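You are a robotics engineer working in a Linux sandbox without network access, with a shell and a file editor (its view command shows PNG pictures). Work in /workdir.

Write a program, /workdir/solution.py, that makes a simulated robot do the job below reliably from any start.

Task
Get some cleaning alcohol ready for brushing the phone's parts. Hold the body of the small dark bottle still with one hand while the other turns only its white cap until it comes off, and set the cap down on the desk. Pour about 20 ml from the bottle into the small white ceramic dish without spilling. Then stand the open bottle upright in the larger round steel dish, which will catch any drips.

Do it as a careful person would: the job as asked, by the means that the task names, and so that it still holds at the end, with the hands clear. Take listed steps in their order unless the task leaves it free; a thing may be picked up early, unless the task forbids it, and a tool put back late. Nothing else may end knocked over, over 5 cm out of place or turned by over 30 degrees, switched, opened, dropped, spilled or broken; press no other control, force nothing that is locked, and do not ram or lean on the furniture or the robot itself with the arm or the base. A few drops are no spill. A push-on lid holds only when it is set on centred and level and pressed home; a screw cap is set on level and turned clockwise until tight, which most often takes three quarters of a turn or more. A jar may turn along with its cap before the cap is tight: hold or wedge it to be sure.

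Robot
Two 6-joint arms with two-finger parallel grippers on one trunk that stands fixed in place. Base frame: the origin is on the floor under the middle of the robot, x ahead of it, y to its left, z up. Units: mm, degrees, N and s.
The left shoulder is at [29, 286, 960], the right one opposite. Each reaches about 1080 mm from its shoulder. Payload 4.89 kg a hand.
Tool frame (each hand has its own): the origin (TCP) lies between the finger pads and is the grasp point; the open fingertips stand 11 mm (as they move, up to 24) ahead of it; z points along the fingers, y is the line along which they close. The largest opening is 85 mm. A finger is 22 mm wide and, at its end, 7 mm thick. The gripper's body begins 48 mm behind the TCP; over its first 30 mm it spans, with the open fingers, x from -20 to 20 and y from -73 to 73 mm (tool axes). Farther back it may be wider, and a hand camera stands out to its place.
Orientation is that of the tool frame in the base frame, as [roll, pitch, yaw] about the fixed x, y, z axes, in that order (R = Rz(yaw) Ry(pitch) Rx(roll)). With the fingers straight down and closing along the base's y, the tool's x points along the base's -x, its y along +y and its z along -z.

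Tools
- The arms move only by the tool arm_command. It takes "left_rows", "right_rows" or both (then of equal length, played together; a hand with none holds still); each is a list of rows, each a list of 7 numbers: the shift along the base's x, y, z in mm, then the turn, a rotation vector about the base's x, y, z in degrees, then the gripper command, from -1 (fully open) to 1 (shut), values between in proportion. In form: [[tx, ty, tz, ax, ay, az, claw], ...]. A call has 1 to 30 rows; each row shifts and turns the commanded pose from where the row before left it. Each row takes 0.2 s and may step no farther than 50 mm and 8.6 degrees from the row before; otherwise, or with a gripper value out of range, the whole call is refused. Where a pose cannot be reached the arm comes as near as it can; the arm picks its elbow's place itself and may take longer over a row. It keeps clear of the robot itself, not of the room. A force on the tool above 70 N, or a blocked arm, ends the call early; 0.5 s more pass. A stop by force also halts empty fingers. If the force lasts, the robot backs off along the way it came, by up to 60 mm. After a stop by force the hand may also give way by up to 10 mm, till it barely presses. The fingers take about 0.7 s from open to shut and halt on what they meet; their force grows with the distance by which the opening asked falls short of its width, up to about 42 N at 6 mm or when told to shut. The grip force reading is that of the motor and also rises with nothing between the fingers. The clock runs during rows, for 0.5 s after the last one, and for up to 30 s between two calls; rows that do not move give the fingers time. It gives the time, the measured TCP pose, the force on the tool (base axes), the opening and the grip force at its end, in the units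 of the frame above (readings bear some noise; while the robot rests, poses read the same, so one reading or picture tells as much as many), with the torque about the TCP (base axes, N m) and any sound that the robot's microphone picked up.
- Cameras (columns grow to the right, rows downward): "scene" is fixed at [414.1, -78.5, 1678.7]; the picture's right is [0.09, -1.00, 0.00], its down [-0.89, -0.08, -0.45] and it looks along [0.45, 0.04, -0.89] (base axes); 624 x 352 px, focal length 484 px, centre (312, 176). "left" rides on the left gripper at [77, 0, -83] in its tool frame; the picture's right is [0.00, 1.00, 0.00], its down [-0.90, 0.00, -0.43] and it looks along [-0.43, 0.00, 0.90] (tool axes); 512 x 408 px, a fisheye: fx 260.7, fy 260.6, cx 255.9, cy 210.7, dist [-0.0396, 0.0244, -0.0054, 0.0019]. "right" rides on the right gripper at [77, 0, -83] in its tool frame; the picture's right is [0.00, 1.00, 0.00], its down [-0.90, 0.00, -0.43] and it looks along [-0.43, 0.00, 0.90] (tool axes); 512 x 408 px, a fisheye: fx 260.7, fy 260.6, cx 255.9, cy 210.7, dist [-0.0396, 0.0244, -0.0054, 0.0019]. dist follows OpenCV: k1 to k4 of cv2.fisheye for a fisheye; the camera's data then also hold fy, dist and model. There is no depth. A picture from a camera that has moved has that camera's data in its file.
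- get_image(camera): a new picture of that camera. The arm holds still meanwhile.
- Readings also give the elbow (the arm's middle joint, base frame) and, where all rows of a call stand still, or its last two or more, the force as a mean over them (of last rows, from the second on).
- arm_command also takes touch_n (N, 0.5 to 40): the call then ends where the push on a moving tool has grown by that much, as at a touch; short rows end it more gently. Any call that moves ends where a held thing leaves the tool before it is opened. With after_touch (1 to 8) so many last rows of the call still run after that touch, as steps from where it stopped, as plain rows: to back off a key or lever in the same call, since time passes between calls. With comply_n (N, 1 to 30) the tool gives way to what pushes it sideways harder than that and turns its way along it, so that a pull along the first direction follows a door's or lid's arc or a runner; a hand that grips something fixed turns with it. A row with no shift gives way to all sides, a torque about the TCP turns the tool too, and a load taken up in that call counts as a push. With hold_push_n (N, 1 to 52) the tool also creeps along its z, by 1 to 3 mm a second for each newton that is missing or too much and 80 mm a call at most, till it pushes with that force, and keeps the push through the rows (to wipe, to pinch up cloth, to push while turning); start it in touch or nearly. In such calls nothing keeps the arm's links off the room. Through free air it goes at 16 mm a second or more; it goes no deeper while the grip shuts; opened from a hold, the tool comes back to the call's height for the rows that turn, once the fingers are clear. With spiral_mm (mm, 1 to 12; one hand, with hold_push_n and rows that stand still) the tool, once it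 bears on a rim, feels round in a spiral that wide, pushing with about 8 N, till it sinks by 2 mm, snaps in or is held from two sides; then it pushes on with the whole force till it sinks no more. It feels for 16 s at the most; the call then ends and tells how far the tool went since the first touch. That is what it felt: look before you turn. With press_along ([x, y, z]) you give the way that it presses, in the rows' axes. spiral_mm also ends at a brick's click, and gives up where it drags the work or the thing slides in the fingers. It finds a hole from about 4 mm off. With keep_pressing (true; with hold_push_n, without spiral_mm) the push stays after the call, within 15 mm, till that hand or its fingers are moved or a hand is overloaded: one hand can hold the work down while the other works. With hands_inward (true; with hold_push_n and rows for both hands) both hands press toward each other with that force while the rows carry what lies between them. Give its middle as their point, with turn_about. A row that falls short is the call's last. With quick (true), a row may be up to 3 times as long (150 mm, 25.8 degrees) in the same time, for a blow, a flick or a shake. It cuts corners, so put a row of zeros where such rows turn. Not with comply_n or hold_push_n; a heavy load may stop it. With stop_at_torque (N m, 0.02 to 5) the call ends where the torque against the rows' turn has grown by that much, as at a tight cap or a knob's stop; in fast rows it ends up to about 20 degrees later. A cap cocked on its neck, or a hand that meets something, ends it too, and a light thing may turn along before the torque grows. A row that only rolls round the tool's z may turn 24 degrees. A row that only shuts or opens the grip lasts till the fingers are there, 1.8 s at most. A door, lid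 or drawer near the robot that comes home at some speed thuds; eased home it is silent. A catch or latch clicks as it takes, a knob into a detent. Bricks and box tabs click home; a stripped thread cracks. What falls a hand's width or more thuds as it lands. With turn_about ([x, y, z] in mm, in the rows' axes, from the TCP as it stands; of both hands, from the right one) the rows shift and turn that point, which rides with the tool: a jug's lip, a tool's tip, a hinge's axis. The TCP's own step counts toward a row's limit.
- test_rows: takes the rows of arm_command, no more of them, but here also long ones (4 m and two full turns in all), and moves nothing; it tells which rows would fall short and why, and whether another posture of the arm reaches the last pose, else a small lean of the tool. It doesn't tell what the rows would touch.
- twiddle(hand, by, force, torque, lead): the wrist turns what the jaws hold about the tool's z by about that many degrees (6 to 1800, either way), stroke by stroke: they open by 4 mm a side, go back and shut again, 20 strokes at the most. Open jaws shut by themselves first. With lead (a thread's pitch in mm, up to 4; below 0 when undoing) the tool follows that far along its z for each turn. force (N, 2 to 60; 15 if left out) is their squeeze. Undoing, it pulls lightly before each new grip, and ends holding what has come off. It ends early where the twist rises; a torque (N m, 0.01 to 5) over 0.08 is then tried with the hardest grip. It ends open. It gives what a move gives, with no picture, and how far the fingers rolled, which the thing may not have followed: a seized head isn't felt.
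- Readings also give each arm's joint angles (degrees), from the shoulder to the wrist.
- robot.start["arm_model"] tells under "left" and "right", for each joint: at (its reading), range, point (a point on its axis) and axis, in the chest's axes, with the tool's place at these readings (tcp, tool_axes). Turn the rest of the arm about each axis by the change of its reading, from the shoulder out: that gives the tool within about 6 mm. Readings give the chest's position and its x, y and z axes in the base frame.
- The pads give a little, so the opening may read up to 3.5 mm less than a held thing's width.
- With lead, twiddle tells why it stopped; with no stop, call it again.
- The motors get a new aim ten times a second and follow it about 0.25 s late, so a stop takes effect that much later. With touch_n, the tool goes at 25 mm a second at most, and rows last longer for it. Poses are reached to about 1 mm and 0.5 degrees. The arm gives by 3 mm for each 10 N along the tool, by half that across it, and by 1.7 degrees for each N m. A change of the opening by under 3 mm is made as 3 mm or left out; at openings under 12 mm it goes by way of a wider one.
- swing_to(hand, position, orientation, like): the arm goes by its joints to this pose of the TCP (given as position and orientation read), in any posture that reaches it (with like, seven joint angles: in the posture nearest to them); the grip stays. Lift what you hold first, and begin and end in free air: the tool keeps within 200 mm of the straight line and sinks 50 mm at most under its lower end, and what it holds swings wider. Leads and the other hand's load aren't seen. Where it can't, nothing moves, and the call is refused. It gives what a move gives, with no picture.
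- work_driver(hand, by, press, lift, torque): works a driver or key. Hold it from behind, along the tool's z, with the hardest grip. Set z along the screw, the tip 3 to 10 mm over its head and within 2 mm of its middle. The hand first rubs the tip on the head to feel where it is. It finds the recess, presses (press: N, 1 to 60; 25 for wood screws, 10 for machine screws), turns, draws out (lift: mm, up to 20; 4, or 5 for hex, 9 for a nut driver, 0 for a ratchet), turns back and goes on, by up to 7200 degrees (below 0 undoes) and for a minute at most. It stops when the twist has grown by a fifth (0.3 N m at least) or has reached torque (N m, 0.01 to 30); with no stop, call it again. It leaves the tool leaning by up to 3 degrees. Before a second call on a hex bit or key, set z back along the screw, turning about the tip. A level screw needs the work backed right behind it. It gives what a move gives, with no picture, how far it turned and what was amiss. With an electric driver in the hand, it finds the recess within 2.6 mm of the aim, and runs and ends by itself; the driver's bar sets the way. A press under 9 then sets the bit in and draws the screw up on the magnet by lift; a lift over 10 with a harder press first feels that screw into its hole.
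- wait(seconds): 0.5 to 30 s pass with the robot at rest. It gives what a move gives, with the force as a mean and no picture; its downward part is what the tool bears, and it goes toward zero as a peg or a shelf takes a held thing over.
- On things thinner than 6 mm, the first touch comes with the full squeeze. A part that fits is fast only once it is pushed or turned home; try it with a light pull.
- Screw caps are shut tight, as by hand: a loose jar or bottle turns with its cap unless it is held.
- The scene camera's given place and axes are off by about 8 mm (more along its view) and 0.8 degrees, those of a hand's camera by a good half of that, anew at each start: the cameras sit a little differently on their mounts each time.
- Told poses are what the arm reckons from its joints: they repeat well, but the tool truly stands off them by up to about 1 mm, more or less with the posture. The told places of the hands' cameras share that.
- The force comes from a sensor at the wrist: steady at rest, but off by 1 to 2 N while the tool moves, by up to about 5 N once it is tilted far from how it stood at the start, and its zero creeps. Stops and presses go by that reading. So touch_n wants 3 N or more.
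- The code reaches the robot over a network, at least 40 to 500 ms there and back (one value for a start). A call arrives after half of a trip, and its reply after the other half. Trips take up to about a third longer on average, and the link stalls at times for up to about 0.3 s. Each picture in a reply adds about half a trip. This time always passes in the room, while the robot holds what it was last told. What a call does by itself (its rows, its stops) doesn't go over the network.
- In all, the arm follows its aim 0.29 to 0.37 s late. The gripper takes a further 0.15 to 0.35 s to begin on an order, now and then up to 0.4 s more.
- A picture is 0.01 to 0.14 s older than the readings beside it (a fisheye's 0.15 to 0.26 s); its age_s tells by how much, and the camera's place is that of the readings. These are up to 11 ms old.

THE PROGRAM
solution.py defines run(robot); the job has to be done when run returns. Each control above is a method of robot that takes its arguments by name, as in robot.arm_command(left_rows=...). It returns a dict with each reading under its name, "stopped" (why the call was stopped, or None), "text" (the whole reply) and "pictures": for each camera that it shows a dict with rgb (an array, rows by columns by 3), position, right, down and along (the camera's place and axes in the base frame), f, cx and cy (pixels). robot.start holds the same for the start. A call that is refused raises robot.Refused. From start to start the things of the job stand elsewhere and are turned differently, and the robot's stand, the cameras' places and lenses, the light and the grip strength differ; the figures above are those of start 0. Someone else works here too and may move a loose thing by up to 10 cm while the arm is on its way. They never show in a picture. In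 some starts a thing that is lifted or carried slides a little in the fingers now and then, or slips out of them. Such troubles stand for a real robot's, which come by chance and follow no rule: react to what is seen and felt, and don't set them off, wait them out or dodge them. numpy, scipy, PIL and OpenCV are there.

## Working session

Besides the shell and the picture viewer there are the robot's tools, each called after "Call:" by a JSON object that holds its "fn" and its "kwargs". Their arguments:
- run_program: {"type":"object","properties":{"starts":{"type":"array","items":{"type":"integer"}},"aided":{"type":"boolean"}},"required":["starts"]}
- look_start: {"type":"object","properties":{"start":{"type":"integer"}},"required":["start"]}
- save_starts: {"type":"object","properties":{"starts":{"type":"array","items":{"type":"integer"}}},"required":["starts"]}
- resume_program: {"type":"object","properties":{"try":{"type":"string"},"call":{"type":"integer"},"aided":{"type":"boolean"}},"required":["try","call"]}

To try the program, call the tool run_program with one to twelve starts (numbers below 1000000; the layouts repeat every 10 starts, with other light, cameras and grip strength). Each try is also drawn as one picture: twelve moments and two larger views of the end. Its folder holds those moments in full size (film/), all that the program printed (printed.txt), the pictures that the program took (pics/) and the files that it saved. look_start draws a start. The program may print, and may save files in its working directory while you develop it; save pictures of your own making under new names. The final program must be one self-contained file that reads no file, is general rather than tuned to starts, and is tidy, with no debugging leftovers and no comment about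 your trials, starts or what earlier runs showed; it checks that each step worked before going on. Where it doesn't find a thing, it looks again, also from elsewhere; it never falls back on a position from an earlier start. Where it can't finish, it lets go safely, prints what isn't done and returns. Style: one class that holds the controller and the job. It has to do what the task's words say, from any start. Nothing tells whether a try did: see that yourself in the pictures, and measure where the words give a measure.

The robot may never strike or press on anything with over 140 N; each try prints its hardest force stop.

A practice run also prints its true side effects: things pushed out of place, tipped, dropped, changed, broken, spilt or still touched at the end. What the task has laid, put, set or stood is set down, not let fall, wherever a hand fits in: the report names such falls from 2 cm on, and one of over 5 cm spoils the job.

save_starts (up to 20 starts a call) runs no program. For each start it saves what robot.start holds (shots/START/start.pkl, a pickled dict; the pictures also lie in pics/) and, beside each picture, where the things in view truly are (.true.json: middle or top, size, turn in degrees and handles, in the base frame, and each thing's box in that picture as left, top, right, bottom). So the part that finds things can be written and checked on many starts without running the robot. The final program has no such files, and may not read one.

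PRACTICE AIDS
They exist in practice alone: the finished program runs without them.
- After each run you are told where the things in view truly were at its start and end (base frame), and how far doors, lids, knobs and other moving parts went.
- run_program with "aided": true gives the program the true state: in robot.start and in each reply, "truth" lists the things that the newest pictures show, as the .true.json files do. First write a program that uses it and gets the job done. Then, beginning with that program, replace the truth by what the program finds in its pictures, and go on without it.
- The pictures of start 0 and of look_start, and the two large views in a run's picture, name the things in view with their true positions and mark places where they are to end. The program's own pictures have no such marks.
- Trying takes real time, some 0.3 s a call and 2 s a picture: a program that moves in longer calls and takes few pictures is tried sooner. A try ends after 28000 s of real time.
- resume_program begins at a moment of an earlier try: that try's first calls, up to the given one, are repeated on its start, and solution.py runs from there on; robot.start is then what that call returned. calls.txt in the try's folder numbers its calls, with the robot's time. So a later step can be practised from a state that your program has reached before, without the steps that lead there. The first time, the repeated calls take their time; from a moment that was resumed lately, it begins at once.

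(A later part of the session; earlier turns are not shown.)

```bash
cd /workdir/dev; cat job.py
```

```text
# ---------------------------------------------------------------- the job

class Job:
    """The right hand holds and pours from the side; the left hand takes the cap off from above.

    Where the bottle or the steel dish stands beyond the right arm, the left hand carries the bottle that part.
    """

    def __init__(self, robot):
        self.robot = robot
        self.now = dict(robot.start)
        self.aim = {hand: self.pose(hand) for hand in HANDS}
        self.claw = {hand: -1.0 for hand in HANDS}
        self.posture = {hand: 'top' for hand in HANDS}
        chest, axes = np.array(self.now['chest position']), np.array(self.now['chest axes'])
        self.base = {hand: chest + self.now['arm_model'][hand]['point'][0] @ axes for hand in HANDS}
        self.pad_views = {hand: [] for hand in HANDS}
        self.mount = {hand: np.zeros(3) for hand in HANDS}
        self.place = {}             # where the things stand on the desk
        self.room = None
        self.holder = None          # the hand that has the bottle
        self.hold = None            # how the bottle sits in it
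        self.capped = True
        self.cap_in_hand = False
        self.full_level = None
        self.poured = 0.0

    def run(self):
        steps = [('finding the bottle and the dishes', self.survey),
                 ('taking the cap off and setting it down', self.open_bottle),
                 ('pouring 20 ml into the ceramic dish', self.pour),
                 ('standing the bottle in the steel dish', self.stow)]
        for i, (name, step) in enumerate(steps):
            if not self.attempt(name, step):
                print('Not done:', '; '.join(name for name, _ in steps[i:]))
                return
        print(f'Done: about {self.poured:.0f} ml poured.')

    def attempt(self, name, step):
        for _ in range(ATTEMPTS):
            try:
                step()
                return True
            except (RuntimeError, self.robot.Refused) as trouble:
                print(f'Trouble in {name}: {trouble}')
                self.let_go()
        return False

    def let_go(self):
        """Set down whatever is held and draw both hands back."""
        for action in (self.clear_left_hand, self.put_bottle_aside, *[lambda h=h: self.park(h) for h in HANDS]):
            try:
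                action()
            except (RuntimeError, self.robot.Refused) as trouble:
                print(f'Trouble in letting go: {trouble}')

    # ------------------------------------------------------------ moving

    def pose(self, hand):
        return (np.array(self.now[hand + '_position'], float),
                Rotation.from_euler('xyz', self.now[hand + '_orientation'], degrees=True).as_matrix())

    def call(self, control, **arguments):
        """Run a control, keep its readings, and return why it was stopped, if it was."""
        self.now.update(getattr(self.robot, control)(**arguments))
        for hand in HANDS:
            (position, axes), (aim, aim_axes) = self.pose(hand), self.aim[hand]
            if np.linalg.norm(position - aim) > 2 or np.linalg.norm(rotation_between(axes, aim_axes)) > 1.5:
                self.aim[hand] = position, axes
        return self.now['stopped']

    def follow(self, hand, poses, step=30.0, twist=6.0, **options):
        """Go through these tool poses, by at most step mm and twist degrees a row."""
        rows = []
        for position, axes in poses:
            start, start_axes = rows[-1][1] if rows else self.aim[hand]
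            shift, spin = position - start, rotation_between(start_axes, axes)
            count = int(np.ceil(max(np.linalg.norm(shift) / step, np.linalg.norm(spin) / twist, 1)))
            row = [*map(float, shift / count), *map(float, spin / count), self.claw[hand]]
            rows += [(row, (start + shift * k / count, turn(spin, k / count) @ start_axes))
                     for k in range(1, count + 1)]
        for i in range(0, len(rows), 30):
            batch = rows[i:i + 30]
            self.aim[hand] = batch[-1][1]
            stopped = self.call('arm_command', **{hand + '_rows': [row for row, _ in batch]}, **options)
            if stopped:
                self.aim[hand] = self.pose(hand)
                return stopped
        return None

    def move(self, hand, *poses, **pace):
        """Follow poses through free air, and make sure that the hand got there."""
        stopped = self.follow(hand, poses, **pace)
        if stopped:
            raise RuntimeError(f'the {hand} hand was stopped: {stopped}')
        if np.linalg.norm(self.pose(hand)[0] - poses[-1][0]) > 8:
            raise RuntimeError(f'the {hand} hand does not reach {np.round(poses[-1][0])}')

    def travel(self, hand, position, axes):
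        """Go up, across and down, clear of everything on the desk."""
        start, start_axes = self.aim[hand]
        height = max(CLEAR_Z, min(start[2], position[2]))
        self.move(hand, (np.append(start[:2], max(height, start[2])), start_axes),
                  (np.append(position[:2], max(height, position[2])), axes), (position, axes), step=45, twist=8)

    def park(self, hand, posture=None):
        """Draw a hand back beside the desk, and change the arm's posture there if one is given."""
        def rest(posture):
            return np.array([590.0, -400 * SIDE[hand], 1020]), REST_AXES[posture]

        if hand == self.holder:
            return
        if span(self.aim[hand][0], rest('top')[0]) > 20 or posture not in (None, self.posture[hand]):
            self.travel(hand, *rest(self.posture[hand]))
        if posture not in (None, self.posture[hand]):
            position, axes = rest(posture)
            stopped = self.call('swing_to', hand=hand, position=position.tolist(), like=JOINTS[posture],
                                orientation=Rotation.from_matrix(axes).as_euler('xyz', degrees=True).tolist())
            if stopped:
                raise RuntimeError(f'the {hand} arm was stopped: {stopped}')
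            self.posture[hand] = posture

    def grip(self, hand, opening):
        self.claw[hand] = 1 - 2 * opening / OPEN_MM
        self.call('arm_command', **{hand + '_rows': [[0, 0, 0, 0, 0, 0, self.claw[hand]]] * 3})

    def holds(self, hand, radius):
        return -5 < self.now[hand + '_opening'] - 2 * radius < 2.5

    def lower(self, hand, gap):
        """Lower the hand until what it holds touches down, which it should after gap mm."""
        start, axes = self.aim[hand]
        stopped = self.follow(hand, [(start - (gap + 20) * UP, axes)], step=3, touch_n=4)
        sunk = start[2] - self.pose(hand)[0][2]
        if not stopped or sunk < gap - 4:
            self.move(hand, (start, axes), step=10)
            raise RuntimeError(f'the {hand} hand found no level place to set down on')

    # ------------------------------------------------------------ looking

    def look(self, hand):
        self.call('wait', seconds=0.5)
        view = make_view(self.robot.get_image(camera=hand)['pictures'][hand], *self.pose(hand))
        opening = self.now[hand + '_opening']
        if opening > OPEN_MM - 1 and len(self.pad_views[hand]) < 4:
            self.pad_views[hand].append(dict(view))
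            error, quality = mount_error(self.pad_views[hand])
            if quality > 0.45:
                self.mount[hand] = error
        view['eye'] = view['eye'] + view['tool'] @ self.mount[hand]
        view['clear'] = clear_mask(view, opening)
        return view

    def survey(self, things=('bottle', 'ceramic', 'steel')):
        """Look the desk over with the right hand's camera, from more places while something is missing."""
        self.park('left')
        if self.posture['right'] != 'side':
            self.park('right', 'side')
        views = []
        for position, heading, pitch in OUTLOOKS:
            self.travel('right', np.array(position, float), tool_axes(heading, pitch))
            views.append(self.look('right'))
            if len(views) >= 2:
                found = {thing: locate(thing, views, self.capped) for thing in things}
                missing = [thing for thing in things if found[thing][1] < SURE[thing]]
                if not missing:
                    self.place.update({thing: place for thing, (place, _) in found.items()})
                    self.room = free_room(views, self.place)
                    return
        raise RuntimeError('not found: ' + ', '.join(missing))

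    def refind(self, thing, view):
        """Update a thing's place from a view. Returns how far it has moved, or None if it is not seen."""
        place, quality = fit_thing(thing, view, self.place[thing], self.capped)
        if quality < SURE[thing] + 0.1:
            place, quality = locate(thing, [view], self.capped, self.place[thing])
            if quality < SURE[thing]:
                return None
        moved = span(place, self.place[thing])
        self.place[thing] = place
        return moved

    def check_hold(self):
        """See how the bottle sits in the fingers; the view comes back with the bottle masked out."""
        if not self.holds(self.holder, BODY_R):
            raise RuntimeError('the bottle has slipped from the grip')
        view = self.look(self.holder)
        hold, quality = fit_held_bottle(view, self.hold, self.capped)
        if quality > 0.3:
            self.hold = hold
        foot, top = self.bottle_pose()
        ring = spokes(np.arange(0, 360, 30.0)) @ view['tool'][:, [1, 2, 0]].T
        for low, high, radius in ((0, 85, BODY_R + 1), (85, CAP_Z[1] + 1, CAP_R + 1)):
            blank_out(view, view['clear'], np.vstack([foot + z * top + radius * ring for z in (low, high)]))
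        return view

    def check_grip(self):
        view = self.check_hold()
        if np.any(np.abs(self.hold - HOLD) > HOLD_LEEWAY):
            raise RuntimeError('the bottle has slid too far in the fingers')
        return view

    # ------------------------------------------------------------ planning

    def heading(self, hand, foot, watch=None):
        """Straight out from the arm, or turned as far as reach allows to keep a dish in the camera's view."""
        straight = bearing(foot - self.base[hand])
        if watch is None or span(foot, self.place[watch]) < 50:
            return straight
        aside = (bearing(self.place[watch] - foot) - straight + 180) % 360 - 180
        limit = np.clip((SIDE_REACH - 50 - span(foot, self.base[hand])) / 3, 0, 50)
        return straight + np.sign(aside) * np.clip(abs(aside) - 50, 0, limit)

    def clearance(self, way):
        """How high the bottle's foot has to be along these places."""
        return CARRY_Z + max([SIZES[thing][1] for thing, place in self.place.items()
                              if span(way, place).min() < SIZES[thing][0] + BODY_R + 20], default=0)

    def reaches(self, hand, foot):
        return span(foot, self.base[hand]) < SIDE_REACH

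    def free_spot(self, near, thing, suits):
        """The bare place nearest to `near` that has room for a thing and the hand round it, and that suits."""
        grid = desk_grid(MAP_STEP)
        good = (self.room > SIZES[thing][0] + 12) & suits(grid)
        for other, place in self.place.items():
            if other != thing:
                good &= span(grid, place) > SIZES[other][0] + (50 if other == 'steel' else 42)
        if not good.any():
            raise RuntimeError(f'there is no free place for the {thing}')
        return grid[good][span(grid[good], near).argmin()]

    # ------------------------------------------------------------ handling the bottle

    def bottle_pose(self):
        position, axes = self.pose(self.holder)
        foot, top = held_pose(self.hold)
        return position + axes @ foot, axes @ top

    def holding(self, foot, heading, tipped=np.eye(3)):
        """The tool pose that has the held bottle's foot here, upright or tipped by a rotation."""
        axes = tipped @ tool_axes(heading, self.hold[3])
        return foot - axes @ held_pose(self.hold)[0], axes

    def take_bottle(self, hand):
        """Get the bottle into this hand, by way of the other one if need be."""
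        other = OTHER[hand]
        if self.holder is None and not self.reaches(hand, self.place['bottle']):
            self.grasp(other)
        if self.holder == other:
            self.carry(self.free_spot(self.bottle_pose()[0], 'bottle', lambda grid: np.all(
                [span(grid, base) < SIDE_REACH - 30 for base in self.base.values()], 0)))
            self.stand_bottle()
        if self.holder is None:
            self.grasp(hand)

    def grasp(self, hand):
        """Close in on the standing bottle, looking at it anew at each stage, and take it by its body."""
        self.park(OTHER[hand])
        if self.posture[hand] != 'side':
            self.park(hand, 'side')
        self.grip(hand, OPEN_MM)
        self.hold = HOLD.copy()
        stage = 0
        for _ in range(12):
            foot = self.place['bottle']
            if not self.reaches(hand, foot):
                raise RuntimeError(f'the bottle stands beyond the {hand} arm')
            if stage == 0:
                heading = self.heading(hand, foot)
            back, rise, leeway = APPROACH[stage]
            pose = self.holding(foot - back * spokes(heading) + rise * UP, heading)
            self.move(hand, pose, step=18) if stage else self.travel(hand, *pose)
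            moved = self.refind('bottle', self.look(hand))
            if moved is None or moved > 25:
                self.back_away(hand, 140 - back)
                if moved is None:
                    self.park(hand)
                    self.survey(['bottle'])
                    self.park(OTHER[hand])
                stage = 0
            elif moved < leeway:
                stage += 1
                if stage == len(APPROACH):
                    break
        else:
            raise RuntimeError('could not close in on the bottle')
        self.grip(hand, 0)
        self.holder = hand
        self.check_grip()
        del self.place['bottle']

    def back_away(self, hand, distance):
        position, axes = self.aim[hand]
        self.move(hand, (position - distance * axes[:, 2] + 0.15 * distance * UP, axes), step=20)

    def carry(self, goal, watch=None):
        """Carry the bottle upright to above a place, in legs, checking the grip and the dishes after each."""
        hand = self.holder
        for _ in range(20):
            foot, _ = self.bottle_pose()
            target = goal() if callable(goal) else goal
            left = span(foot, target)
            end = on_desk(foot + (target - foot) * min(1, LEG_MM / max(left, 1)))
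            height = self.clearance(np.linspace(foot, end, 12))
            lift = max(height, foot[2] - DESK_Z)
            heading = self.heading(hand, end, watch)
            self.move(hand, self.holding(on_desk(foot) + lift * UP, bearing(self.aim[hand][1][:, 2])),
                      self.holding(end + lift * UP, heading), self.holding(end + height * UP, heading), step=16, twist=4)
            view = self.check_grip()
            moved = {dish: self.refind(dish, view) for dish in ('ceramic', 'steel')}
            if left <= LEG_MM and (watch is None or (moved[watch] or 0) < 6):
                return moved.get(watch) is not None
        raise RuntimeError('could not bring the bottle to its place')

    def stand_bottle(self):
        """Set the bottle down where it is, let go of it and draw back."""
        hand = self.holder
        foot, _ = self.bottle_pose()
        heading = bearing(self.aim[hand][1][:, 2])
        if foot[2] > DESK_Z + 1.5:
            self.move(hand, self.holding(on_desk(foot) + 9 * UP, heading), step=10, twist=3)
            self.check_hold()
            self.move(hand, self.holding(on_desk(foot) + 7 * UP, heading), step=5, twist=2)
            self.lower(hand, 7)
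        self.release_bottle()

    def release_bottle(self):
        hand = self.holder
        self.place['bottle'] = on_desk(self.bottle_pose()[0])
        self.grip(hand, 45)
        self.grip(hand, OPEN_MM)
        self.holder = None
        self.back_away(hand, 110)

    def put_bottle_aside(self):
        """After trouble: stand the bottle on the nearest bare place, or just open a hand that has lost it."""
        hand = self.holder
        if hand is None:
            return
        if not self.holds(hand, BODY_R):
            return self.release_bottle()
        foot, top = self.bottle_pose()
        if top[2] < 0.97 or foot[2] > DESK_Z + 3:
            spot = self.free_spot(foot, 'bottle', lambda grid: span(grid, self.base[hand]) < SIDE_REACH - 20)
            heading = self.heading(hand, spot)
            lift = max(foot[2] - DESK_Z, CARRY_Z) * UP
            self.move(hand, self.holding(on_desk(foot) + lift, heading), self.holding(spot + lift, heading), step=16)
            self.check_hold()
        self.stand_bottle()

    # ------------------------------------------------------------ the cap

    def open_bottle(self):
        if self.capped:
            self.take_bottle('right')
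            self.offer_cap()
            self.unscrew()
        if self.cap_in_hand:
            self.lay_cap()
        if 'cap' not in self.place:
            raise RuntimeError('the cap was dropped')
        self.park('left')

    def offer_cap(self):
        """If the left hand cannot come straight down on the cap, lift the bottle and lean it that way."""
        base = self.base['left']
        foot = on_desk(self.bottle_pose()[0])
        if span(foot, base) < TOP_REACH:
            return
        if span(foot, base) > LEAN_REACH:
            foot = self.free_spot(foot, 'bottle', lambda grid: span(grid, base) < LEAN_REACH - 5)
            self.carry(foot)
        lean = np.degrees(np.arcsin((span(foot, base) - TOP_REACH + 15) / WRIST_Z))
        tipped = turn(np.cross(UP, unit(on_desk(base) - foot)), lean)
        heading = self.heading('right', foot)
        self.move('right', self.holding(foot + 15 * UP, heading), self.holding(foot + 15 * UP, heading, tipped),
                  step=8, twist=3)

    def unscrew(self):
        if self.posture['left'] != 'top':
            self.park('left', 'top')
        self.grip('left', 44)
        for _ in range(3):
            self.check_grip()
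            foot, top = self.bottle_pose()
            axes = turn(unit(np.cross(UP, top)), np.degrees(np.arccos(top[2]))) @ tool_axes(CAP_HEADING, 90)
            above = foot + (CAP_GRIP_Z + 40) * top
            self.travel('left', above, axes)
            self.move('left', (foot + CAP_GRIP_Z * top, axes), step=10)
            stopped = self.call('twiddle', hand='left', by=-900, force=30, torque=1.0, lead=-3)
            position, axes = self.aim['left'] = self.pose('left')
            has_cap = self.holds('left', CAP_R) and 'come off' in (stopped or '')
            self.claw['left'] = 1.0 if has_cap else 1 - 2 * 44 / OPEN_MM
            if not has_cap:
                self.grip('left', 44)
            self.move('left', (position + 35 * top, axes), step=7)
            if has_cap:
                self.capped, self.cap_in_hand = False, True
                return
        raise RuntimeError('the cap does not come off')

    def lay_cap(self):
        """Set the cap down on bare desk, beside the bottle's way to the steel dish."""
        foot = on_desk(self.bottle_pose()[0])
        hand = foot - np.linspace(0, 240, 9)[:, None] * spokes(bearing(self.aim['right'][1][:, 2]))

        def suits(grid):
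            clear = np.min([span(grid, point) for point in hand], 0) > 125
            return clear & (span(grid, self.base['left']) < TOP_REACH + 10)

        spot = self.free_spot(foot, 'cap', suits)
        axes = tool_axes(CAP_HEADING, 90)
        resting = spot + (CAP_GRIP_Z - CAP_Z[0]) * UP
        self.move('left', (np.append(spot[:2], self.aim['left'][0][2]), axes), (resting + 10 * UP, axes), twist=8)
        if not self.holds('left', CAP_R):
            self.cap_in_hand = False
            raise RuntimeError('the cap has slipped from the grip')
        self.lower('left', 10)
        self.grip('left', 40)
        self.cap_in_hand, self.place['cap'] = False, spot
        self.move('left', (resting + 60 * UP, axes), step=15)

    def clear_left_hand(self):
        if self.cap_in_hand:
            self.lay_cap()
        if self.posture['left'] == 'top':
            self.park('left')

    # ------------------------------------------------------------ pouring

    def pour_stand(self):
        return self.place['ceramic'] - POUR_START * POUR_WAY

    def tipping(self, tilt):
        """The tool pose that tips the bottle by this angle with its lip over the ceramic dish."""
        tipped = turn(np.cross(UP, POUR_WAY), tilt)
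        sin, cos = np.sin(np.radians(tilt)), np.cos(np.radians(tilt))
        short = max(LIP_SHORT, POUR_START - MOUTH_R * cos - MOUTH_Z * sin)
        height = max(LIP_Z, self.clearance(self.pour_stand()) + MOUTH_Z * cos + (BODY_R - MOUTH_R) * sin)
        lip = self.place['ceramic'] - short * POUR_WAY + height * UP
        return self.holding(lip - tipped @ (MOUTH_Z * UP + MOUTH_R * POUR_WAY), POUR_HEADING, tipped)

    def tip(self, tilt, twist=4.0):
        start = np.degrees(np.arccos(min(self.bottle_pose()[1][2], 1)))
        angles = np.linspace(start, tilt, 2 + int(abs(tilt - start) / 8))[1:]
        self.move('right', *map(self.tipping, angles), step=15, twist=twist)

    def go_to_pour(self):
        self.take_bottle('right')
        self.carry(self.pour_stand, 'ceramic')

    def pour(self):
        self.go_to_pour()

    # ------------------------------------------------------------ the steel dish

    def stow_spot(self, hand):
        """A little short of the dish's middle, so that the rim stays clear of the gripper's body."""
        return self.place['steel'] - STOW_SHORT * spokes(self.heading(hand, self.place['steel']))

    def stow(self):
        hand = 'right' if self.reaches('right', self.stow_spot('right')) else 'left'
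        self.take_bottle(hand)
        if not self.carry(lambda: self.stow_spot(hand), 'steel'):
            raise RuntimeError('the steel dish is not seen')
        self.stand_bottle()
        view = self.look(hand)
        self.park(hand)


def run(robot):
    Job(robot).run()
```

```bash
cd /workdir/dev; cat wrap.py; echo ------; cat x1.py; echo ------; cat build.sh; echo -----; cat d.py; echo -----; cat mont.py; echo ----; cat crop.py; echo ----; ls /workdir /workdir/runs
```

```text
# ================= DEV WRAPPER =================
import pickle as _pk, sys as _sys, traceback as _tb
np.set_printoptions(precision=1, suppress=True, linewidth=200)
_log = None
def L(*a):
    print(*a, file=_log); _log.flush()
_loc, _fh = locate, fit_held_bottle
def locate(thing, views, capped, near=None):
    r = _loc(thing, views, capped, near); T = Dev.me.true(thing)
    L('   locate', thing, len(views), r[0] if r[0] is None else r[0][:2], f'{r[1]:.2f}', '' if T is None or r[0] is None else f'err {(r[0]-T)[:2]}')
    return r
def fit_held_bottle(view, hold, capped):
    r = _fh(view, hold, capped); t = Dev.me.truth.get('alcohol bottle'); f, top = held_pose(r[0])
    L('   held', r[0], f'{r[1]:.2f}', f"tilt {np.degrees(np.arccos(min(1,(view['tool']@top)[2]))):.1f}", '' if not t else f"err {view['tcp']+view['tool']@(f+56.5*top)-t['centre']} true tilt {t.get('tilt')}")
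    return r
_ft = fit_thing
def fit_thing(thing, view, guess, capped):
    r = _ft(thing, view, guess, capped); T = Dev.me.true(thing)
    if _sys._getframe(1).f_code.co_name not in ('locate', '<listcomp>'): L('   fit', thing, r[0][:2], f'{r[1]:.2f}', '' if T is None else f'err {(r[0]-T)[:2]}')
    return r
ATTEMPTS = 3
class Dev(Job):
    def __init__(s, robot):
        Dev.me = s; s.truth = {}; s.n = 0; s.tag = ''; s.calls = 0; s.up(robot.start)
        class R:
            Refused = robot.Refused; start = robot.start
            def __getattr__(_, k):
                def f(**a):
                    s.calls += 1; r = getattr(robot, k)(**a); s.up(r); s.last = r; return r
                return f
        super().__init__(R())
    def up(s, r):
        for t in r.get('truth') or []: s.truth[t['name']] = t
    def true(s, thing):
        t = s.truth.get({'bottle': 'alcohol bottle', 'ceramic': 'small wash dish', 'steel': 'steel parts dish', 'cap': 'bottle cap'}[thing])
        return None if t is None else on_desk(t['centre'])
    def call(s, control, **a):
        r = super().call(control, **a)
        if control != 'wait' or r:
            h = a.get('hand') or ('left' if 'left_rows' in a else 'right'); n = s.now
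            L(f"#{s.calls} t{n['time']:.0f} {_sys._getframe(2).f_code.co_name}/{_sys._getframe(3).f_code.co_name} {control[:5]} {h[0]}", np.array(n[h+'_position']), np.array(n[h+'_orientation']), 'F', np.array(n[h+'_force']), 'o', n[h+'_opening'], n[h+'_grip_force'], 'q', np.round(n[h+'_joint angles']).astype(int), r or '', n.get('sound') or n.get('sounds') or '')
            if r or control == 'twiddle': L('      TEXT', ' '.join(x for x in n['text'].split('\n') if not x.startswith(('left_', 'right_', 'time', 'chest')))[:500])
        return r
    def look(s, hand):
        v = super().look(hand); s.n += 1; tag = s.tag or _sys._getframe(2).f_code.co_name
        keep = {k: x for k, x in v.items() if k not in ('grey', 'tint', 'clear')}
        _pk.dump(dict(view=keep, pictures={hand: keep}, hand=hand, opening=s.now[hand+'_opening'], truth=dict(s.truth), place=dict(s.place), hold=s.hold, holder=s.holder, capped=s.capped, mount=s.mount[hand], time=s.now['time'], calls=s.calls), open(f'v{s.n:03d}_{hand[0]}_{tag}.pkl', 'wb'))
        L(f' look v{s.n:03d} {hand} {tag} mount', s.mount[hand]); return v
    def let_go(s):
        L('LET GO', _tb.format_exc(limit=-3)); super().let_go()
def run(robot):
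    global _log
    _log = open('log.txt', 'w')
    try: Dev(robot).run()
    except Exception: print('CRASH', _tb.format_exc(limit=-2))
------
def _pour(s):
    s.go_to_pour()
    def gauge(tag, angles):
        for a in angles:
            s.tip(a); s.call('wait', seconds=1.5); s.tag = f'{tag}_at{a}'; v = s.check_hold(); s.refind('ceramic', v); L('LEVEL', tag, a, liquid_level(v, *s.bottle_pose()))
    gauge('0', (0, 25, 40, 50, 65))
    for th in (82, 85, 88, 91, 100):
        s.tip(th - 6); s.tip(th, .5); s.call('wait', seconds=3); s.tag = f'{th}_flow'; s.check_hold(); s.call('wait', seconds=6); s.tag = f'{th}_late'; s.check_hold()
        L('TILT', th, np.degrees(np.arccos(s.bottle_pose()[1][2])))
        gauge(str(th), (65, 50, 40, 25, 0))
    s.tag = ''
Dev.pour = _pour
------
#!/bin/bash
# build.sh [wrap.py xN.py ...]  -> ../solution.py
cd /workdir/dev; cat vis.py job.py "$@" > ../solution.py; python3 -m py_compile ../solution.py && echo built
-----
from vis import *
import glob,pickle,time,sys
from cam import draw,tile
np.set_printoptions(precision=1,suppress=True,linewidth=170)
N={'bottle':'alcohol bottle','ceramic':'small wash dish','steel':'steel parts dish'}
def ld(f):
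    if '*' in f: f=sorted(glob.glob(f))[0]
    r=pickle.load(open(f,'rb')); k=r['view']; v=make_view(k,k['tcp'],k['tool']); v['eye']=k['eye']; v['clear']=clear_mask(v,r['opening']); v['r']=r; v['file']=f; return v
def bp(v,hold):
    f,t=held_pose(np.array(hold,float)); return v['tcp']+v['tool']@f,v['tool']@t
def rings(v,foot,top,C):
    to=v['eye']-foot; fr=unit(to-(to@top)*top); ac=np.cross(top,fr); a=np.radians(np.arange(0,360,8))[:,None]; ring=fr*np.cos(a)+ac*np.sin(a)
    return [project(v,foot+r*ring+z*top) for r,z in C]
def truth(v,k): 
    t=v['r']['truth'].get(N[k]); return None if t is None else on_desk(t['centre'])
-----
import sys,pickle,glob,cv2,numpy as np
def mont(files,out='/workdir/m.png',cols=3,scale=1.0):
    ims=[]
    for f in files:
        if f.endswith('pkl'): im=list(pickle.load(open(f,'rb'))['pictures'].values())[0]['rgb'][:,:,::-1]
        else: im=cv2.imread(f)
        c=np.zeros((408,512,3),np.uint8)
        if im.shape[1]>512: im=cv2.resize(im,(512,int(im.shape[0]*512/im.shape[1])),interpolation=cv2.INTER_AREA)
        c[:im.shape[0],:im.shape[1]]=im[:408]
        c=cv2.resize(c,None,fx=scale,fy=scale,interpolation=cv2.INTER_CUBIC if scale>1 else cv2.INTER_AREA)
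        cv2.putText(c,f.split('/')[-1][:-4],(3,14),0,.5,(0,255,0),1); ims.append(c)
    while len(ims)%cols: ims.append(ims[0]*0)
    cv2.imwrite(out,np.vstack([np.hstack(ims[i:i+cols]) for i in range(0,len(ims),cols)]))
if __name__=='__main__': mont(sys.argv[3:],cols=int(sys.argv[1]),scale=float(sys.argv[2]))
----
import sys,pickle,cv2,numpy as np
def load(f):
    if f.endswith('pkl'): return list(pickle.load(open(f,'rb'))['pictures'].values())[0]['rgb'][:,:,::-1]
    return cv2.imread(f)
cols=int(sys.argv[1]); sc=float(sys.argv[2]); x0,y0,x1,y1=map(int,sys.argv[3].split(',')); g=float(sys.argv[4])
ims=[]
for f in sys.argv[5:]:
    c=cv2.resize(load(f)[y0:y1,x0:x1],None,fx=sc,fy=sc,interpolation=cv2.INTER_CUBIC)
    c=(255*(c/255.)**g).astype(np.uint8)
    cv2.putText(c,f.split('/')[-1][:-4],(3,14),0,.5,(0,255,0),1); ims.append(c)
while len(ims)%cols: ims.append(ims[0]*0)
cv2.imwrite('/workdir/m.png',np.vstack([np.hstack(ims[i:i+cols]) for i in range(0,len(ims),cols)]))
----
/workdir:
__pycache__
dev
m.png
m1.png
pics
runs
shots
solution.py
start0

/workdir/runs:
002_start5
003_start5
004_start5
005_start5
006_start20
006_start21
006_start22
006_start23
006_start24
006_start25
006_start26
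006_start27
006_start28
006_start29
007_start21
007_start25
007_start26
008_start30
008_start35
008_start37
009_start30
010_start30
011_start30
011_start35
011_start37
```

```bash
cd /workdir; grep -v '^#' runs/011_start30/log.txt | cut -c1-170 | head -150; ls runs/011_start30 | head -100
```

```text
 look v001 right attempt mount [-1.  -1.5  0. ]
 look v002 right attempt mount [-0.8 -1.3  0.6]
   locate bottle 2 [842.6 -52.1] 0.76 err [1.6 0.9]
   locate ceramic 2 [ 781.6 -262. ] 0.63 err [-0.4  2. ]
   locate steel 2 [828.  183.9] 0.60 err [3.  2.9]
 look v003 right take_bottle mount [-1.2 -1.5  0.8]
   fit bottle [841.9 -51.9] 0.68 err [0.9 1.1]
 look v004 right take_bottle mount [-0.8 -1.4  0.2]
   fit bottle [841.6 -52.8] 0.74 err [0.6 0.2]
 look v005 right take_bottle mount [-0.8 -1.4  0.2]
   fit bottle [841.1 -53.6] 0.55 err [ 0.1 -0.6]
 look v006 right check_grip mount [-0.8 -1.4  0.2]
   held [ 0.5  0.2 -1.5 10.2] 0.59 tilt 0.4 err [-0.1 -0.4 -0.6] true tilt 0
 look v007 right check_grip mount [-0.8 -1.4  0.2]
   held [ 0.7  0.4 -1.7 10.5] 0.75 tilt 9.4 err [ 0.1 -0.   0. ] true tilt 9
      TEXT fingers rolled: -340.0 strokes: 3 stopped: it has come off its thread and is still held
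      TEXT left joints allow a turn about the tool's z of: [160.0, -180.0] stopped in row 6 (left hand): the force on the tool changed by as much as was asked; the comman
 look v008 right check_grip mount [-0.8 -1.4  0.2]
   held [ 1.   0.1 -1.5 10.5] 0.74 tilt 0.0 err [-0.2  0.2  0.4] true tilt 1
   fit ceramic [ 781.8 -263. ] 0.64 err [-0.2  1. ]
   fit steel [828.  183.9] 0.00 err [-26.   48.9]
   locate steel 1 None 0.00 
 look v009 right check_grip mount [-0.8 -1.4  0.2]
   held [ 0.9 -0.1 -1.7 10.5] 0.73 tilt 0.1 err [-0.4  0.1  0.2] true tilt 1
   fit ceramic [ 781.8 -263. ] 0.64 err [-0.2  1. ]
   fit steel [828.  183.9] 0.00 err [-26.   48.9]
   locate steel 1 None 0.00 
 look v010 right 0_at0 mount [-0.8 -1.4  0.2]
   held [ 0.9  0.2 -1.5 10.5] 0.73 tilt 0.1 err [0.4 0.1 0. ] true tilt 1
   fit ceramic [ 782. -263.] 0.65 err [0. 1.]
LEVEL 0 0 (44.60000000000004, 0.06624002572966785)
 look v011 right 0_at25 mount [-0.8 -1.4  0.2]
   held [ 1.2 -0.1 -1.7 10.5] 0.66 tilt 24.9 err [ 0.1 -0.2  0.8] true tilt 25
   fit ceramic [ 781.8 -263.2] 0.68 err [-0.2  0.8]
LEVEL 0 25 (44.60000000000004, 0.04947858452796936)
 look v012 right 0_at40 mount [-0.8 -1.4  0.2]
   held [ 1.1 -0.5 -1.7 10.5] 0.60 tilt 40.0 err [0.4 0.2 1. ] true tilt 40
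   fit ceramic [ 781.4 -263.4] 0.56 err [-0.6  0.6]
LEVEL 0 40 (44.400000000000034, 0.04167582744207138)
 look v013 right 0_at50 mount [-0.8 -1.4  0.2]
   held [ 1.  -0.7 -1.7 10.2] 0.60 tilt 49.8 err [ 0.  -0.2  1.1] true tilt 50
   fit ceramic [ 781.4 -263.8] 0.53 err [-0.6  0.2]
LEVEL 0 50 (44.60000000000004, 0.03087007999420166)
 look v014 right 0_at65 mount [-0.8 -1.4  0.2]
   held [ 1.5 -0.7 -1.7 10.5] 0.55 tilt 64.7 err [-0.1 -0.6  0.2] true tilt 65
   fit ceramic [ 780.8 -264.5] 0.57 err [-1.2 -0.5]
LEVEL 0 65 (46.20000000000004, 0.023571862624241754)
 look v015 right 82_flow mount [-0.8 -1.4  0.2]
   held [ 1.1 -0.8 -1.7 10.5] 0.53 tilt 81.6 err [ 0.  -0.6  0.2] true tilt 82
 look v016 right 82_late mount [-0.8 -1.4  0.2]
   held [ 1.1 -0.8 -1.9 10.2] 0.53 tilt 81.7 err [-0.1 -0.6  0.3] true tilt 82
TILT 82 81.73904505535496
 look v017 right 82_at65 mount [-0.8 -1.4  0.2]
   held [ 1.1 -0.8 -1.5 10.5] 0.56 tilt 64.7 err [0.6 0.4 0.6] true tilt 65
   fit ceramic [ 780.8 -264.2] 0.60 err [-1.2 -0.2]
LEVEL 82 65 (44.60000000000004, 0.025137313774653842)
 look v018 right 82_at50 mount [-0.8 -1.4  0.2]
   held [ 1.1 -0.7 -1.5 10.5] 0.60 tilt 50.0 err [0.6 0.1 0.1] true tilt 50
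   fit ceramic [ 781.2 -263.6] 0.54 err [-0.8  0.4]
LEVEL 82 50 (44.400000000000034, 0.029977599779764812)
 look v019 right 82_at40 mount [-0.8 -1.4  0.2]
   held [ 1.3 -0.5 -1.3 10.5] 0.60 tilt 40.0 err [ 0.7 -0.5  0.1] true tilt 40
   fit ceramic [ 781.2 -263.5] 0.50 err [-0.8  0.5]
LEVEL 82 40 (44.20000000000004, 0.040572383464911044)
 look v020 right 82_at25 mount [-0.8 -1.4  0.2]
   held [ 1.1 -0.1 -1.2 10.5] 0.68 tilt 24.8 err [ 0.2  0.1 -0.1] true tilt 25
   fit ceramic [ 781.5 -263.2] 0.60 err [-0.5  0.8]
LEVEL 82 25 (44.400000000000034, 0.04901101589202881)
 look v021 right 82_at0 mount [-0.8 -1.4  0.2]
   held [ 0.6  0.2 -0.6 10.5] 0.74 tilt 0.3 err [ 1.  -0.2  0. ] true tilt 0
   fit ceramic [ 782.2 -263.1] 0.62 err [0.2 0.9]
LEVEL 82 0 (44.400000000000034, 0.07046294793850039)
 look v022 right 85_flow mount [-0.8 -1.4  0.2]
   held [ 0.4 -1.2 -1.2 10.2] 0.44 tilt 85.1 err [1.1 0.  0.1] true tilt 85
 look v023 right 85_late mount [-0.8 -1.4  0.2]
   held [ 0.6 -1.2 -1.4 10.2] 0.45 tilt 85.1 err [ 0.9 -0.1  0.1] true tilt 85
TILT 85 85.07668540783712
 look v024 right 85_at65 mount [-0.8 -1.4  0.2]
   held [ 1.3 -0.7 -1.9 10.5] 0.57 tilt 64.6 err [ 0.7 -0.1  0.9] true tilt 65
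   fit ceramic [ 780.9 -264.4] 0.61 err [-1.1 -0.4]
LEVEL 85 65 (40.60000000000003, 0.025233425199985504)
 look v025 right 85_at50 mount [-0.8 -1.4  0.2]
   held [ 1.3 -0.9 -1.5 10.5] 0.58 tilt 49.7 err [ 0.6 -0.4  1. ] true tilt 50
   fit ceramic [ 781.1 -263.8] 0.53 err [-0.9  0.2]
LEVEL 85 50 (40.60000000000003, 0.032364510201119086)
 look v026 right 85_at40 mount [-0.8 -1.4  0.2]
   held [ 1.3 -0.7 -1.5 10.5] 0.61 tilt 39.8 err [0.3 0.1 1.1] true tilt 40
   fit ceramic [ 781.5 -263.6] 0.56 err [-0.5  0.4]
LEVEL 85 40 (40.60000000000003, 0.04303471038216039)
 look v027 right 85_at25 mount [-0.8 -1.4  0.2]
   held [ 1.3 -0.1 -1.5 10.5] 0.68 tilt 25.0 err [0.4 0.  0.1] true tilt 25
   fit ceramic [ 781.9 -263.5] 0.68 err [-0.1  0.5]
LEVEL 85 25 (40.80000000000003, 0.04806277079459948)
 look v028 right 85_at0 mount [-0.8 -1.4  0.2]
   held [ 0.7  0.  -1.  10.5] 0.74 tilt 0.3 err [ 0.4 -0.8 -0.4] true tilt 0
   fit ceramic [ 781.6 -262.8] 0.60 err [-0.4  1.2]
LEVEL 85 0 (40.80000000000003, 0.06949202830974872)
 look v029 right 88_flow mount [-0.8 -1.4  0.2]
   held [ 0.3 -0.8 -1.3 10.2] 0.44 tilt 87.7 err [0.7 0.5 0.4] true tilt 88
 look v030 right 88_late mount [-0.8 -1.4  0.2]
   held [ 0.3 -0.8 -1.3 10.2] 0.46 tilt 87.7 err [0.7 0.5 0.4] true tilt 88
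TILT 88 87.67720666524586
 look v031 right 88_at65 mount [-0.8 -1.4  0.2]
   held [ 1.2 -0.8 -1.1 10.5] 0.58 tilt 64.7 err [ 0.7 -0.1  0.3] true tilt 65
   fit ceramic [ 781.  -264.5] 0.57 err [-1.  -0.5]
LEVEL 88 65 (29.400000000000023, 0.027055859565734863)
 look v032 right 88_at50 mount [-0.8 -1.4  0.2]
   held [ 1.  -0.4 -1.7 10.5] 0.60 tilt 50.1 err [ 0.3 -0.2  0.2] true tilt 50
   fit ceramic [ 780.9 -263.9] 0.52 err [-1.1  0.1]
LEVEL 88 50 (29.400000000000023, 0.037460584193468094)
 look v033 right 88_at40 mount [-0.8 -1.4  0.2]
   held [ 1.3 -0.1 -1.3 10.5] 0.61 tilt 39.9 err [ 0.2 -0.3  0.3] true tilt 40
   fit ceramic [ 781.2 -263.8] 0.58 err [-0.8  0.2]
LEVEL 88 40 (29.00000000000002, 0.04735593870282173)
 look v034 right 88_at25 mount [-0.8 -1.4  0.2]
   held [ 1.3  0.  -1.3 10.5] 0.68 tilt 25.0 err [ 0.6 -0.2  0.1] true tilt 25
   fit ceramic [ 781.8 -263.5] 0.68 err [-0.2  0.5]
LEVEL 88 25 (29.200000000000024, 0.06306006908416747)
 look v035 right 88_at0 mount [-0.8 -1.4  0.2]
   held [ 1.  -0.1 -1.3 10.5] 0.73 tilt 0.3 err [ 0.5 -0.7  0.4] true tilt 1
   fit ceramic [ 781.9 -263. ] 0.59 err [-0.1  1. ]
LEVEL 88 0 (29.600000000000023, 0.06298312664031983)
 look v036 right 91_flow mount [-0.8 -1.4  0.2]
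   held [ 0.8 -0.9 -1.5 10.2] 0.50 tilt 91.0 err [ 0.3 -0.5  0.4] true tilt 91
 look v037 right 91_late mount [-0.8 -1.4  0.2]
   held [ 0.7 -1.  -1.4 10.2] 0.50 tilt 91.0 err [ 0.5 -0.4  0.4] true tilt 91
TILT 91 91.03624342172257
 look v038 right 91_at65 mount [-0.8 -1.4  0.2]
   held [ 1.5 -0.4 -1.5 10.8] 0.56 tilt 64.8 err [ 0.8 -0.6  0.6] true tilt 65
   fit ceramic [ 780.8 -264.6] 0.60 err [-1.2 -0.6]
LEVEL 91 65 (20.600000000000016, 0.028330724814842487)
 look v039 right 91_at50 mount [-0.8 -1.4  0.2]
   held [ 1.3 -0.7 -1.5 10.8] 0.60 tilt 49.8 err [-0.1  0.1  0.9] true tilt 50
   fit ceramic [ 781.1 -263.8] 0.53 err [-0.9  0.2]
LEVEL 91 50 (21.400000000000016, 0.04008395331246512)
 look v040 right 91_at40 mount [-0.8 -1.4  0.2]
   held [ 1.5 -0.2 -1.5 10.5] 0.61 tilt 40.0 err [ 0.5 -0.4  0. ] true tilt 40
   fit ceramic [ 781.1 -263.6] 0.59 err [-0.9  0.4]
LEVEL 91 40 (21.400000000000016, 0.05564009149869283)
 look v041 right 91_at25 mount [-0.8 -1.4  0.2]
   held [ 1.  -0.1 -1.6 10.5] 0.68 tilt 25.0 err [-0.3 -0.4  0.3] true tilt 25
   fit ceramic [ 781.5 -263.4] 0.61 err [-0.5  0.6]
LEVEL 91 25 (21.200000000000017, 0.055757072236802846)
 look v042 right 91_at0 mount [-0.8 -1.4  0.2]
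   held [ 0.7  0.  -1.6 10.5] 0.72 tilt 0.5 err [ 0.1 -0.6 -0. ] true tilt 1
   fit ceramic [ 781.6 -262.9] 0.65 err [-0.4  1.1]
LEVEL 91 0 (22.80000000000002, 0.05263619239513691)
 look v043 right 100_flow mount [-0.8 -1.4  0.2]
   held [ 1.  -1.2 -2.6 10.8] 0.51 tilt 99.8 err [ 0.6 -0.9  1.1] true tilt 100
 look v044 right 100_late mount [-0.8 -1.4  0.2]
calls.txt
film
film.png
log.txt
pics
printed.txt
solution.py
v001_r_attempt.pkl
v002_r_attempt.pkl
v003_r_take_bottle.pkl
v004_r_take_bottle.pkl
v005_r_take_bottle.pkl
v006_r_check_grip.pkl
v007_r_check_grip.pkl
v008_r_check_grip.pkl
v009_r_check_grip.pkl
v010_r_0_at0.pkl
v011_r_0_at25.pkl
v012_r_0_at40.pkl
v013_r_0_at50.pkl
v014_r_0_at65.pkl
v015_r_82_flow.pkl
v016_r_82_late.pkl
v017_r_82_at65.pkl
v018_r_82_at50.pkl
v019_r_82_at40.pkl
v020_r_82_at25.pkl
v021_r_82_at0.pkl
v022_r_85_flow.pkl
v023_r_85_late.pkl
v024_r_85_at65.pkl
v025_r_85_at50.pkl
v026_r_85_at40.pkl
v027_r_85_at25.pkl
v028_r_85_at0.pkl
v029_r_88_flow.pkl
v030_r_88_late.pkl
v031_r_88_at65.pkl
v032_r_88_at50.pkl
v033_r_88_at40.pkl
v034_r_88_at25.pkl
v035_r_88_at0.pkl
v036_r_91_flow.pkl
v037_r_91_late.pkl
v038_r_91_at65.pkl
v039_r_91_at50.pkl
v040_r_91_at40.pkl
v041_r_91_at25.pkl
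v042_r_91_at0.pkl
v043_r_100_flow.pkl
v044_r_100_late.pkl
v045_r_100_at65.pkl
v046_r_100_at50.pkl
v047_r_100_at40.pkl
v048_r_100_at25.pkl
v049_r_100_at0.pkl
v050_r_check_grip.pkl
v051_r_check_grip.pkl
v052_r_check_grip.pkl
v053_r_check_grip.pkl
v054_r_put_bottle_aside.pkl
v055_r_stand_bottle.pkl
v056_r_take_bottle.pkl
v057_r_take_bottle.pkl
v058_r_take_bottle.pkl
v059_r_check_grip.pkl
v060_r_check_grip.pkl
v061_r_check_grip.pkl
v062_r_put_bottle_aside.pkl
v063_r_stand_bottle.pkl
v064_r_take_bottle.pkl
v065_r_take_bottle.pkl
v066_r_take_bottle.pkl
v067_r_check_grip.pkl
v068_r_check_grip.pkl
v069_r_check_grip.pkl
v070_r_put_bottle_aside.pkl
v071_r_stand_bottle.pkl
```

```bash
cd /workdir
awk '/LEVEL 100 0 /{f=1} f' runs/011_start30/log.txt | cut -c1-190 | head -48; echo; awk '/LEVEL 100 0 /{f=1} f' runs/011_start35/log.txt | grep -v '^#' | cut -c1-190 | head -36
```

```text
LEVEL 100 0 (60.00000000000005, 0.006114012251297633)
#202 t354 move/carry arm_c r [792.3 -54.5 820.8] [178.4 -78.9  32.8] F [0.3 0.  1.6] o 33.7 32.0 q [ 11  48   0  88  34 -70  -4]  
 look v050 right check_grip mount [-0.8 -1.4  0.2]
   held [ 0.3  0.3 -4.2 11. ] 0.69 tilt 0.3 err [ 0.1 -0.9  0.3] true tilt 1
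   fit ceramic [ 782. -263.] 0.00 err [0. 1.]
   locate ceramic 1 [ 885.1 -202.4] 0.26 err [103.1  61.6]
   fit steel [818.9 193.6] 0.36 err [-35.1  58.6]
   locate steel 1 [852.2 138. ] 0.52 err [-1.8  3. ]
#205 t358 move/carry arm_c r [816.1  31.4 838.8] [178.6 -78.9  32.2] F [0.5 0.  1.4] o 33.7 31.9 q [ 19  52   0  75  26 -78  -3]  
 look v051 right check_grip mount [-0.8 -1.4  0.2]
   held [ 0.1  0.6 -3.7 11. ] 0.72 tilt 0.3 err [ 0.3  0.  -0.7] true tilt 1
   fit ceramic [ 782. -263.] 0.00 err [0. 1.]
   locate ceramic 1 None 0.00 
   fit steel [853.  138.1] 0.58 err [-1.   3.1]
#208 t362 move/carry arm_c r [839.5 117.9 862.1] [179.1 -78.6  35.7] F [-0.3 -0.4  1.6] o 33.7 31.6 q [ 24  59   0  57  14 -79  -2]  
 look v052 right check_grip mount [-0.8 -1.4  0.2]
   held [ 0.1  0.2 -4.  10.8] 0.79 tilt 0.7 err [-0.5 -0.6 -0.3] true tilt 1
   fit ceramic [ 782. -263.] 0.00 err [0. 1.]
   locate ceramic 1 None 0.00 
   fit steel [855.9 136. ] 0.12 err [1.9 1. ]
   locate steel 1 [831.8 247. ] 0.30 err [-22.2 112. ]
#211 t365 move/carry arm_c r [843.8 131.4 862.5] [177.9 -79.1  37.3] F [0.2 0.4 1.2] o 33.3 31.8 q [ 24  61   0  54  13 -80  -2]  
 look v053 right check_grip mount [-0.8 -1.4  0.2]
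   held [-2.   0.1 -8.4 11.5] 0.79 tilt 0.7 err [-0.1 -0.6  0.7] true tilt 0
   fit ceramic [ 782. -263.] 0.00 err [0. 1.]
   locate ceramic 1 None 0.00 
   fit steel [869.1 135. ] 0.15 err [15.1  0. ]
   locate steel 1 [832.5 249.5] 0.28 err [-21.5 114.5]
LET GO Traceback (most recent call last):
  File "solution.py", line 447, in attempt
    step()
    ~~~~^^
  File "solution.py", line 871, in stow
    raise RuntimeError('the steel dish is not seen')
RuntimeError: the steel dish is not seen

#214 t369 move/put_bottle_aside arm_c r [828.9  22.3 862.8] [179.9 -78.1  30. ] F [0.8 0.5 0.9] o 33.3 32.3 q [ 18  51   0  72  22 -78  -2]  
 look v054 right put_bottle_aside mount [-0.8 -1.4  0.2]
   held [-2.1  0.5 -8.2 11.5] 0.68 tilt 0.4 err [-0.7 -0.4 -0.2] true tilt 1
#217 t372 move/stand_bottle arm_c r [829.2  21.  818. ] [179.9 -78.1  30. ] F [0.1 0.6 2.1] o 33.3 32.1 q [ 18  55   0  73  26 -78  -2]  
 look v055 right stand_bottle mount [-0.8 -1.4  0.2]
   held [-2.  -0.1 -8.3 11.8] 0.70 tilt 0.2 err [-0.3 -0.3  0.1] true tilt 1
#220 t374 move/stand_bottle arm_c r [829.   21.1 815.1] [179.9 -78.1  30. ] F [0.4 0.1 1.7] o 33.3 32.5 q [ 18  55   0  73  26 -78  -2]  
#221 t376 lower/stand_bottle arm_c r [829.3  21.  808.8] [179.8 -78.2  30.1] F [0.1 0.2 3. ] o 33.3 32.3 q [ 18  56   0  73  26 -78  -2] stopped in row 5 (right hand): the force on the tool 
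      TEXT right joints allow a turn about the tool's z of: [170.0, -170.0] stopped in row 5 (right hand): the force on the tool changed by as much as was asked; the commanded pose now lies 
#222 t377 release_bottle/stand_bottle arm_c r [829.2  21.1 808.8] [179.8 -78.2  30.1] F [ 0.2 -0.1  2. ] o 45.2 0.0 q [ 18  56   0  73  26 -78  -2]  
#223 t379 release_bottle/stand_bottle arm_c r [829.2  21.1 808.8] [179.8 -78.2  30.1] F [-0.2  0.1  1.9] o 85.1 0.1 q [ 18  56   0  73  26 -78  -2]  
#224 t381 move/back_away arm_c r [735.1 -33.3 847.8] [179.7 -78.2  30.1] F [0.3 1.  1.4] o 85.1 0.0 q [ 16  41   0  96  35 -76  -3]  

LEVEL 100 0 (45.20000000000004, 0.006151266941210118)
 look v051 right check_grip mount [-3.1  1.9  1.7]
   held [-1.9  0.2 -8.5 17.2] 0.58 tilt 0.3 err [ 0.5 -0.1  0.8] true tilt 1
   fit ceramic [ 751.  -275.4] 0.00 err [0.  1.6]
   locate ceramic 1 [ 815.6 -178.1] 0.20 err [64.6 98.9]
   fit steel [774.9 228.8] 0.61 err [-1.1  0.8]
 look v052 right check_grip mount [-3.1  1.9  1.7]
   held [-2.  -0.1 -8.1 17.2] 0.57 tilt 0.3 err [0.3 1.  1.3] true tilt 0
   fit ceramic [ 751.  -275.4] 0.00 err [0.  1.6]
   locate ceramic 1 None 0.00 
   fit steel [774.8 230. ] 0.65 err [-1.2  2. ]
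 look v053 right check_grip mount [-3.1  1.9  1.7]
   held [-1.8 -0.3 -8.1 17. ] 0.55 tilt 0.3 err [0.  0.2 0.8] true tilt 1
   fit ceramic [ 751.  -275.4] 0.00 err [0.  1.6]
   locate ceramic 1 None 0.00 
   fit steel [775.  231.5] 0.61 err [-1.   3.5]
 look v054 right check_grip mount [-3.1  1.9  1.7]
   held [-1.8  0.1 -8.7 17. ] 0.66 tilt 0.2 err [0.1 0.6 0.5] true tilt 0
   fit ceramic [ 751.  -275.4] 0.00 err [0.  1.6]
   locate ceramic 1 None 0.00 
   fit steel [780.6 231.6] 0.16 err [4.6 3.6]
   locate steel 1 [905.4 251. ] 0.19 err [129.4  23. ]
 look v055 right check_grip mount [-3.1  1.9  1.7]
   held [-1.6 -0.1 -8.6 17.2] 0.67 tilt 0.5 err [0.2 0.3 1.5] true tilt 0
   fit ceramic [ 751.  -275.4] 0.00 err [0.  1.6]
   locate ceramic 1 None 0.00 
   fit steel [778.8 229.1] 0.12 err [2.8 1.1]
   locate steel 1 [910. 252.] 0.19 err [134.  24.]
LET GO Traceback (most recent call last):
  File "solution.py", line 447, in attempt
    step()
    ~~~~^^
  File "solution.py", line 871, in stow
    raise RuntimeError('the steel dish is not seen')
RuntimeError: the steel dish is not seen
```

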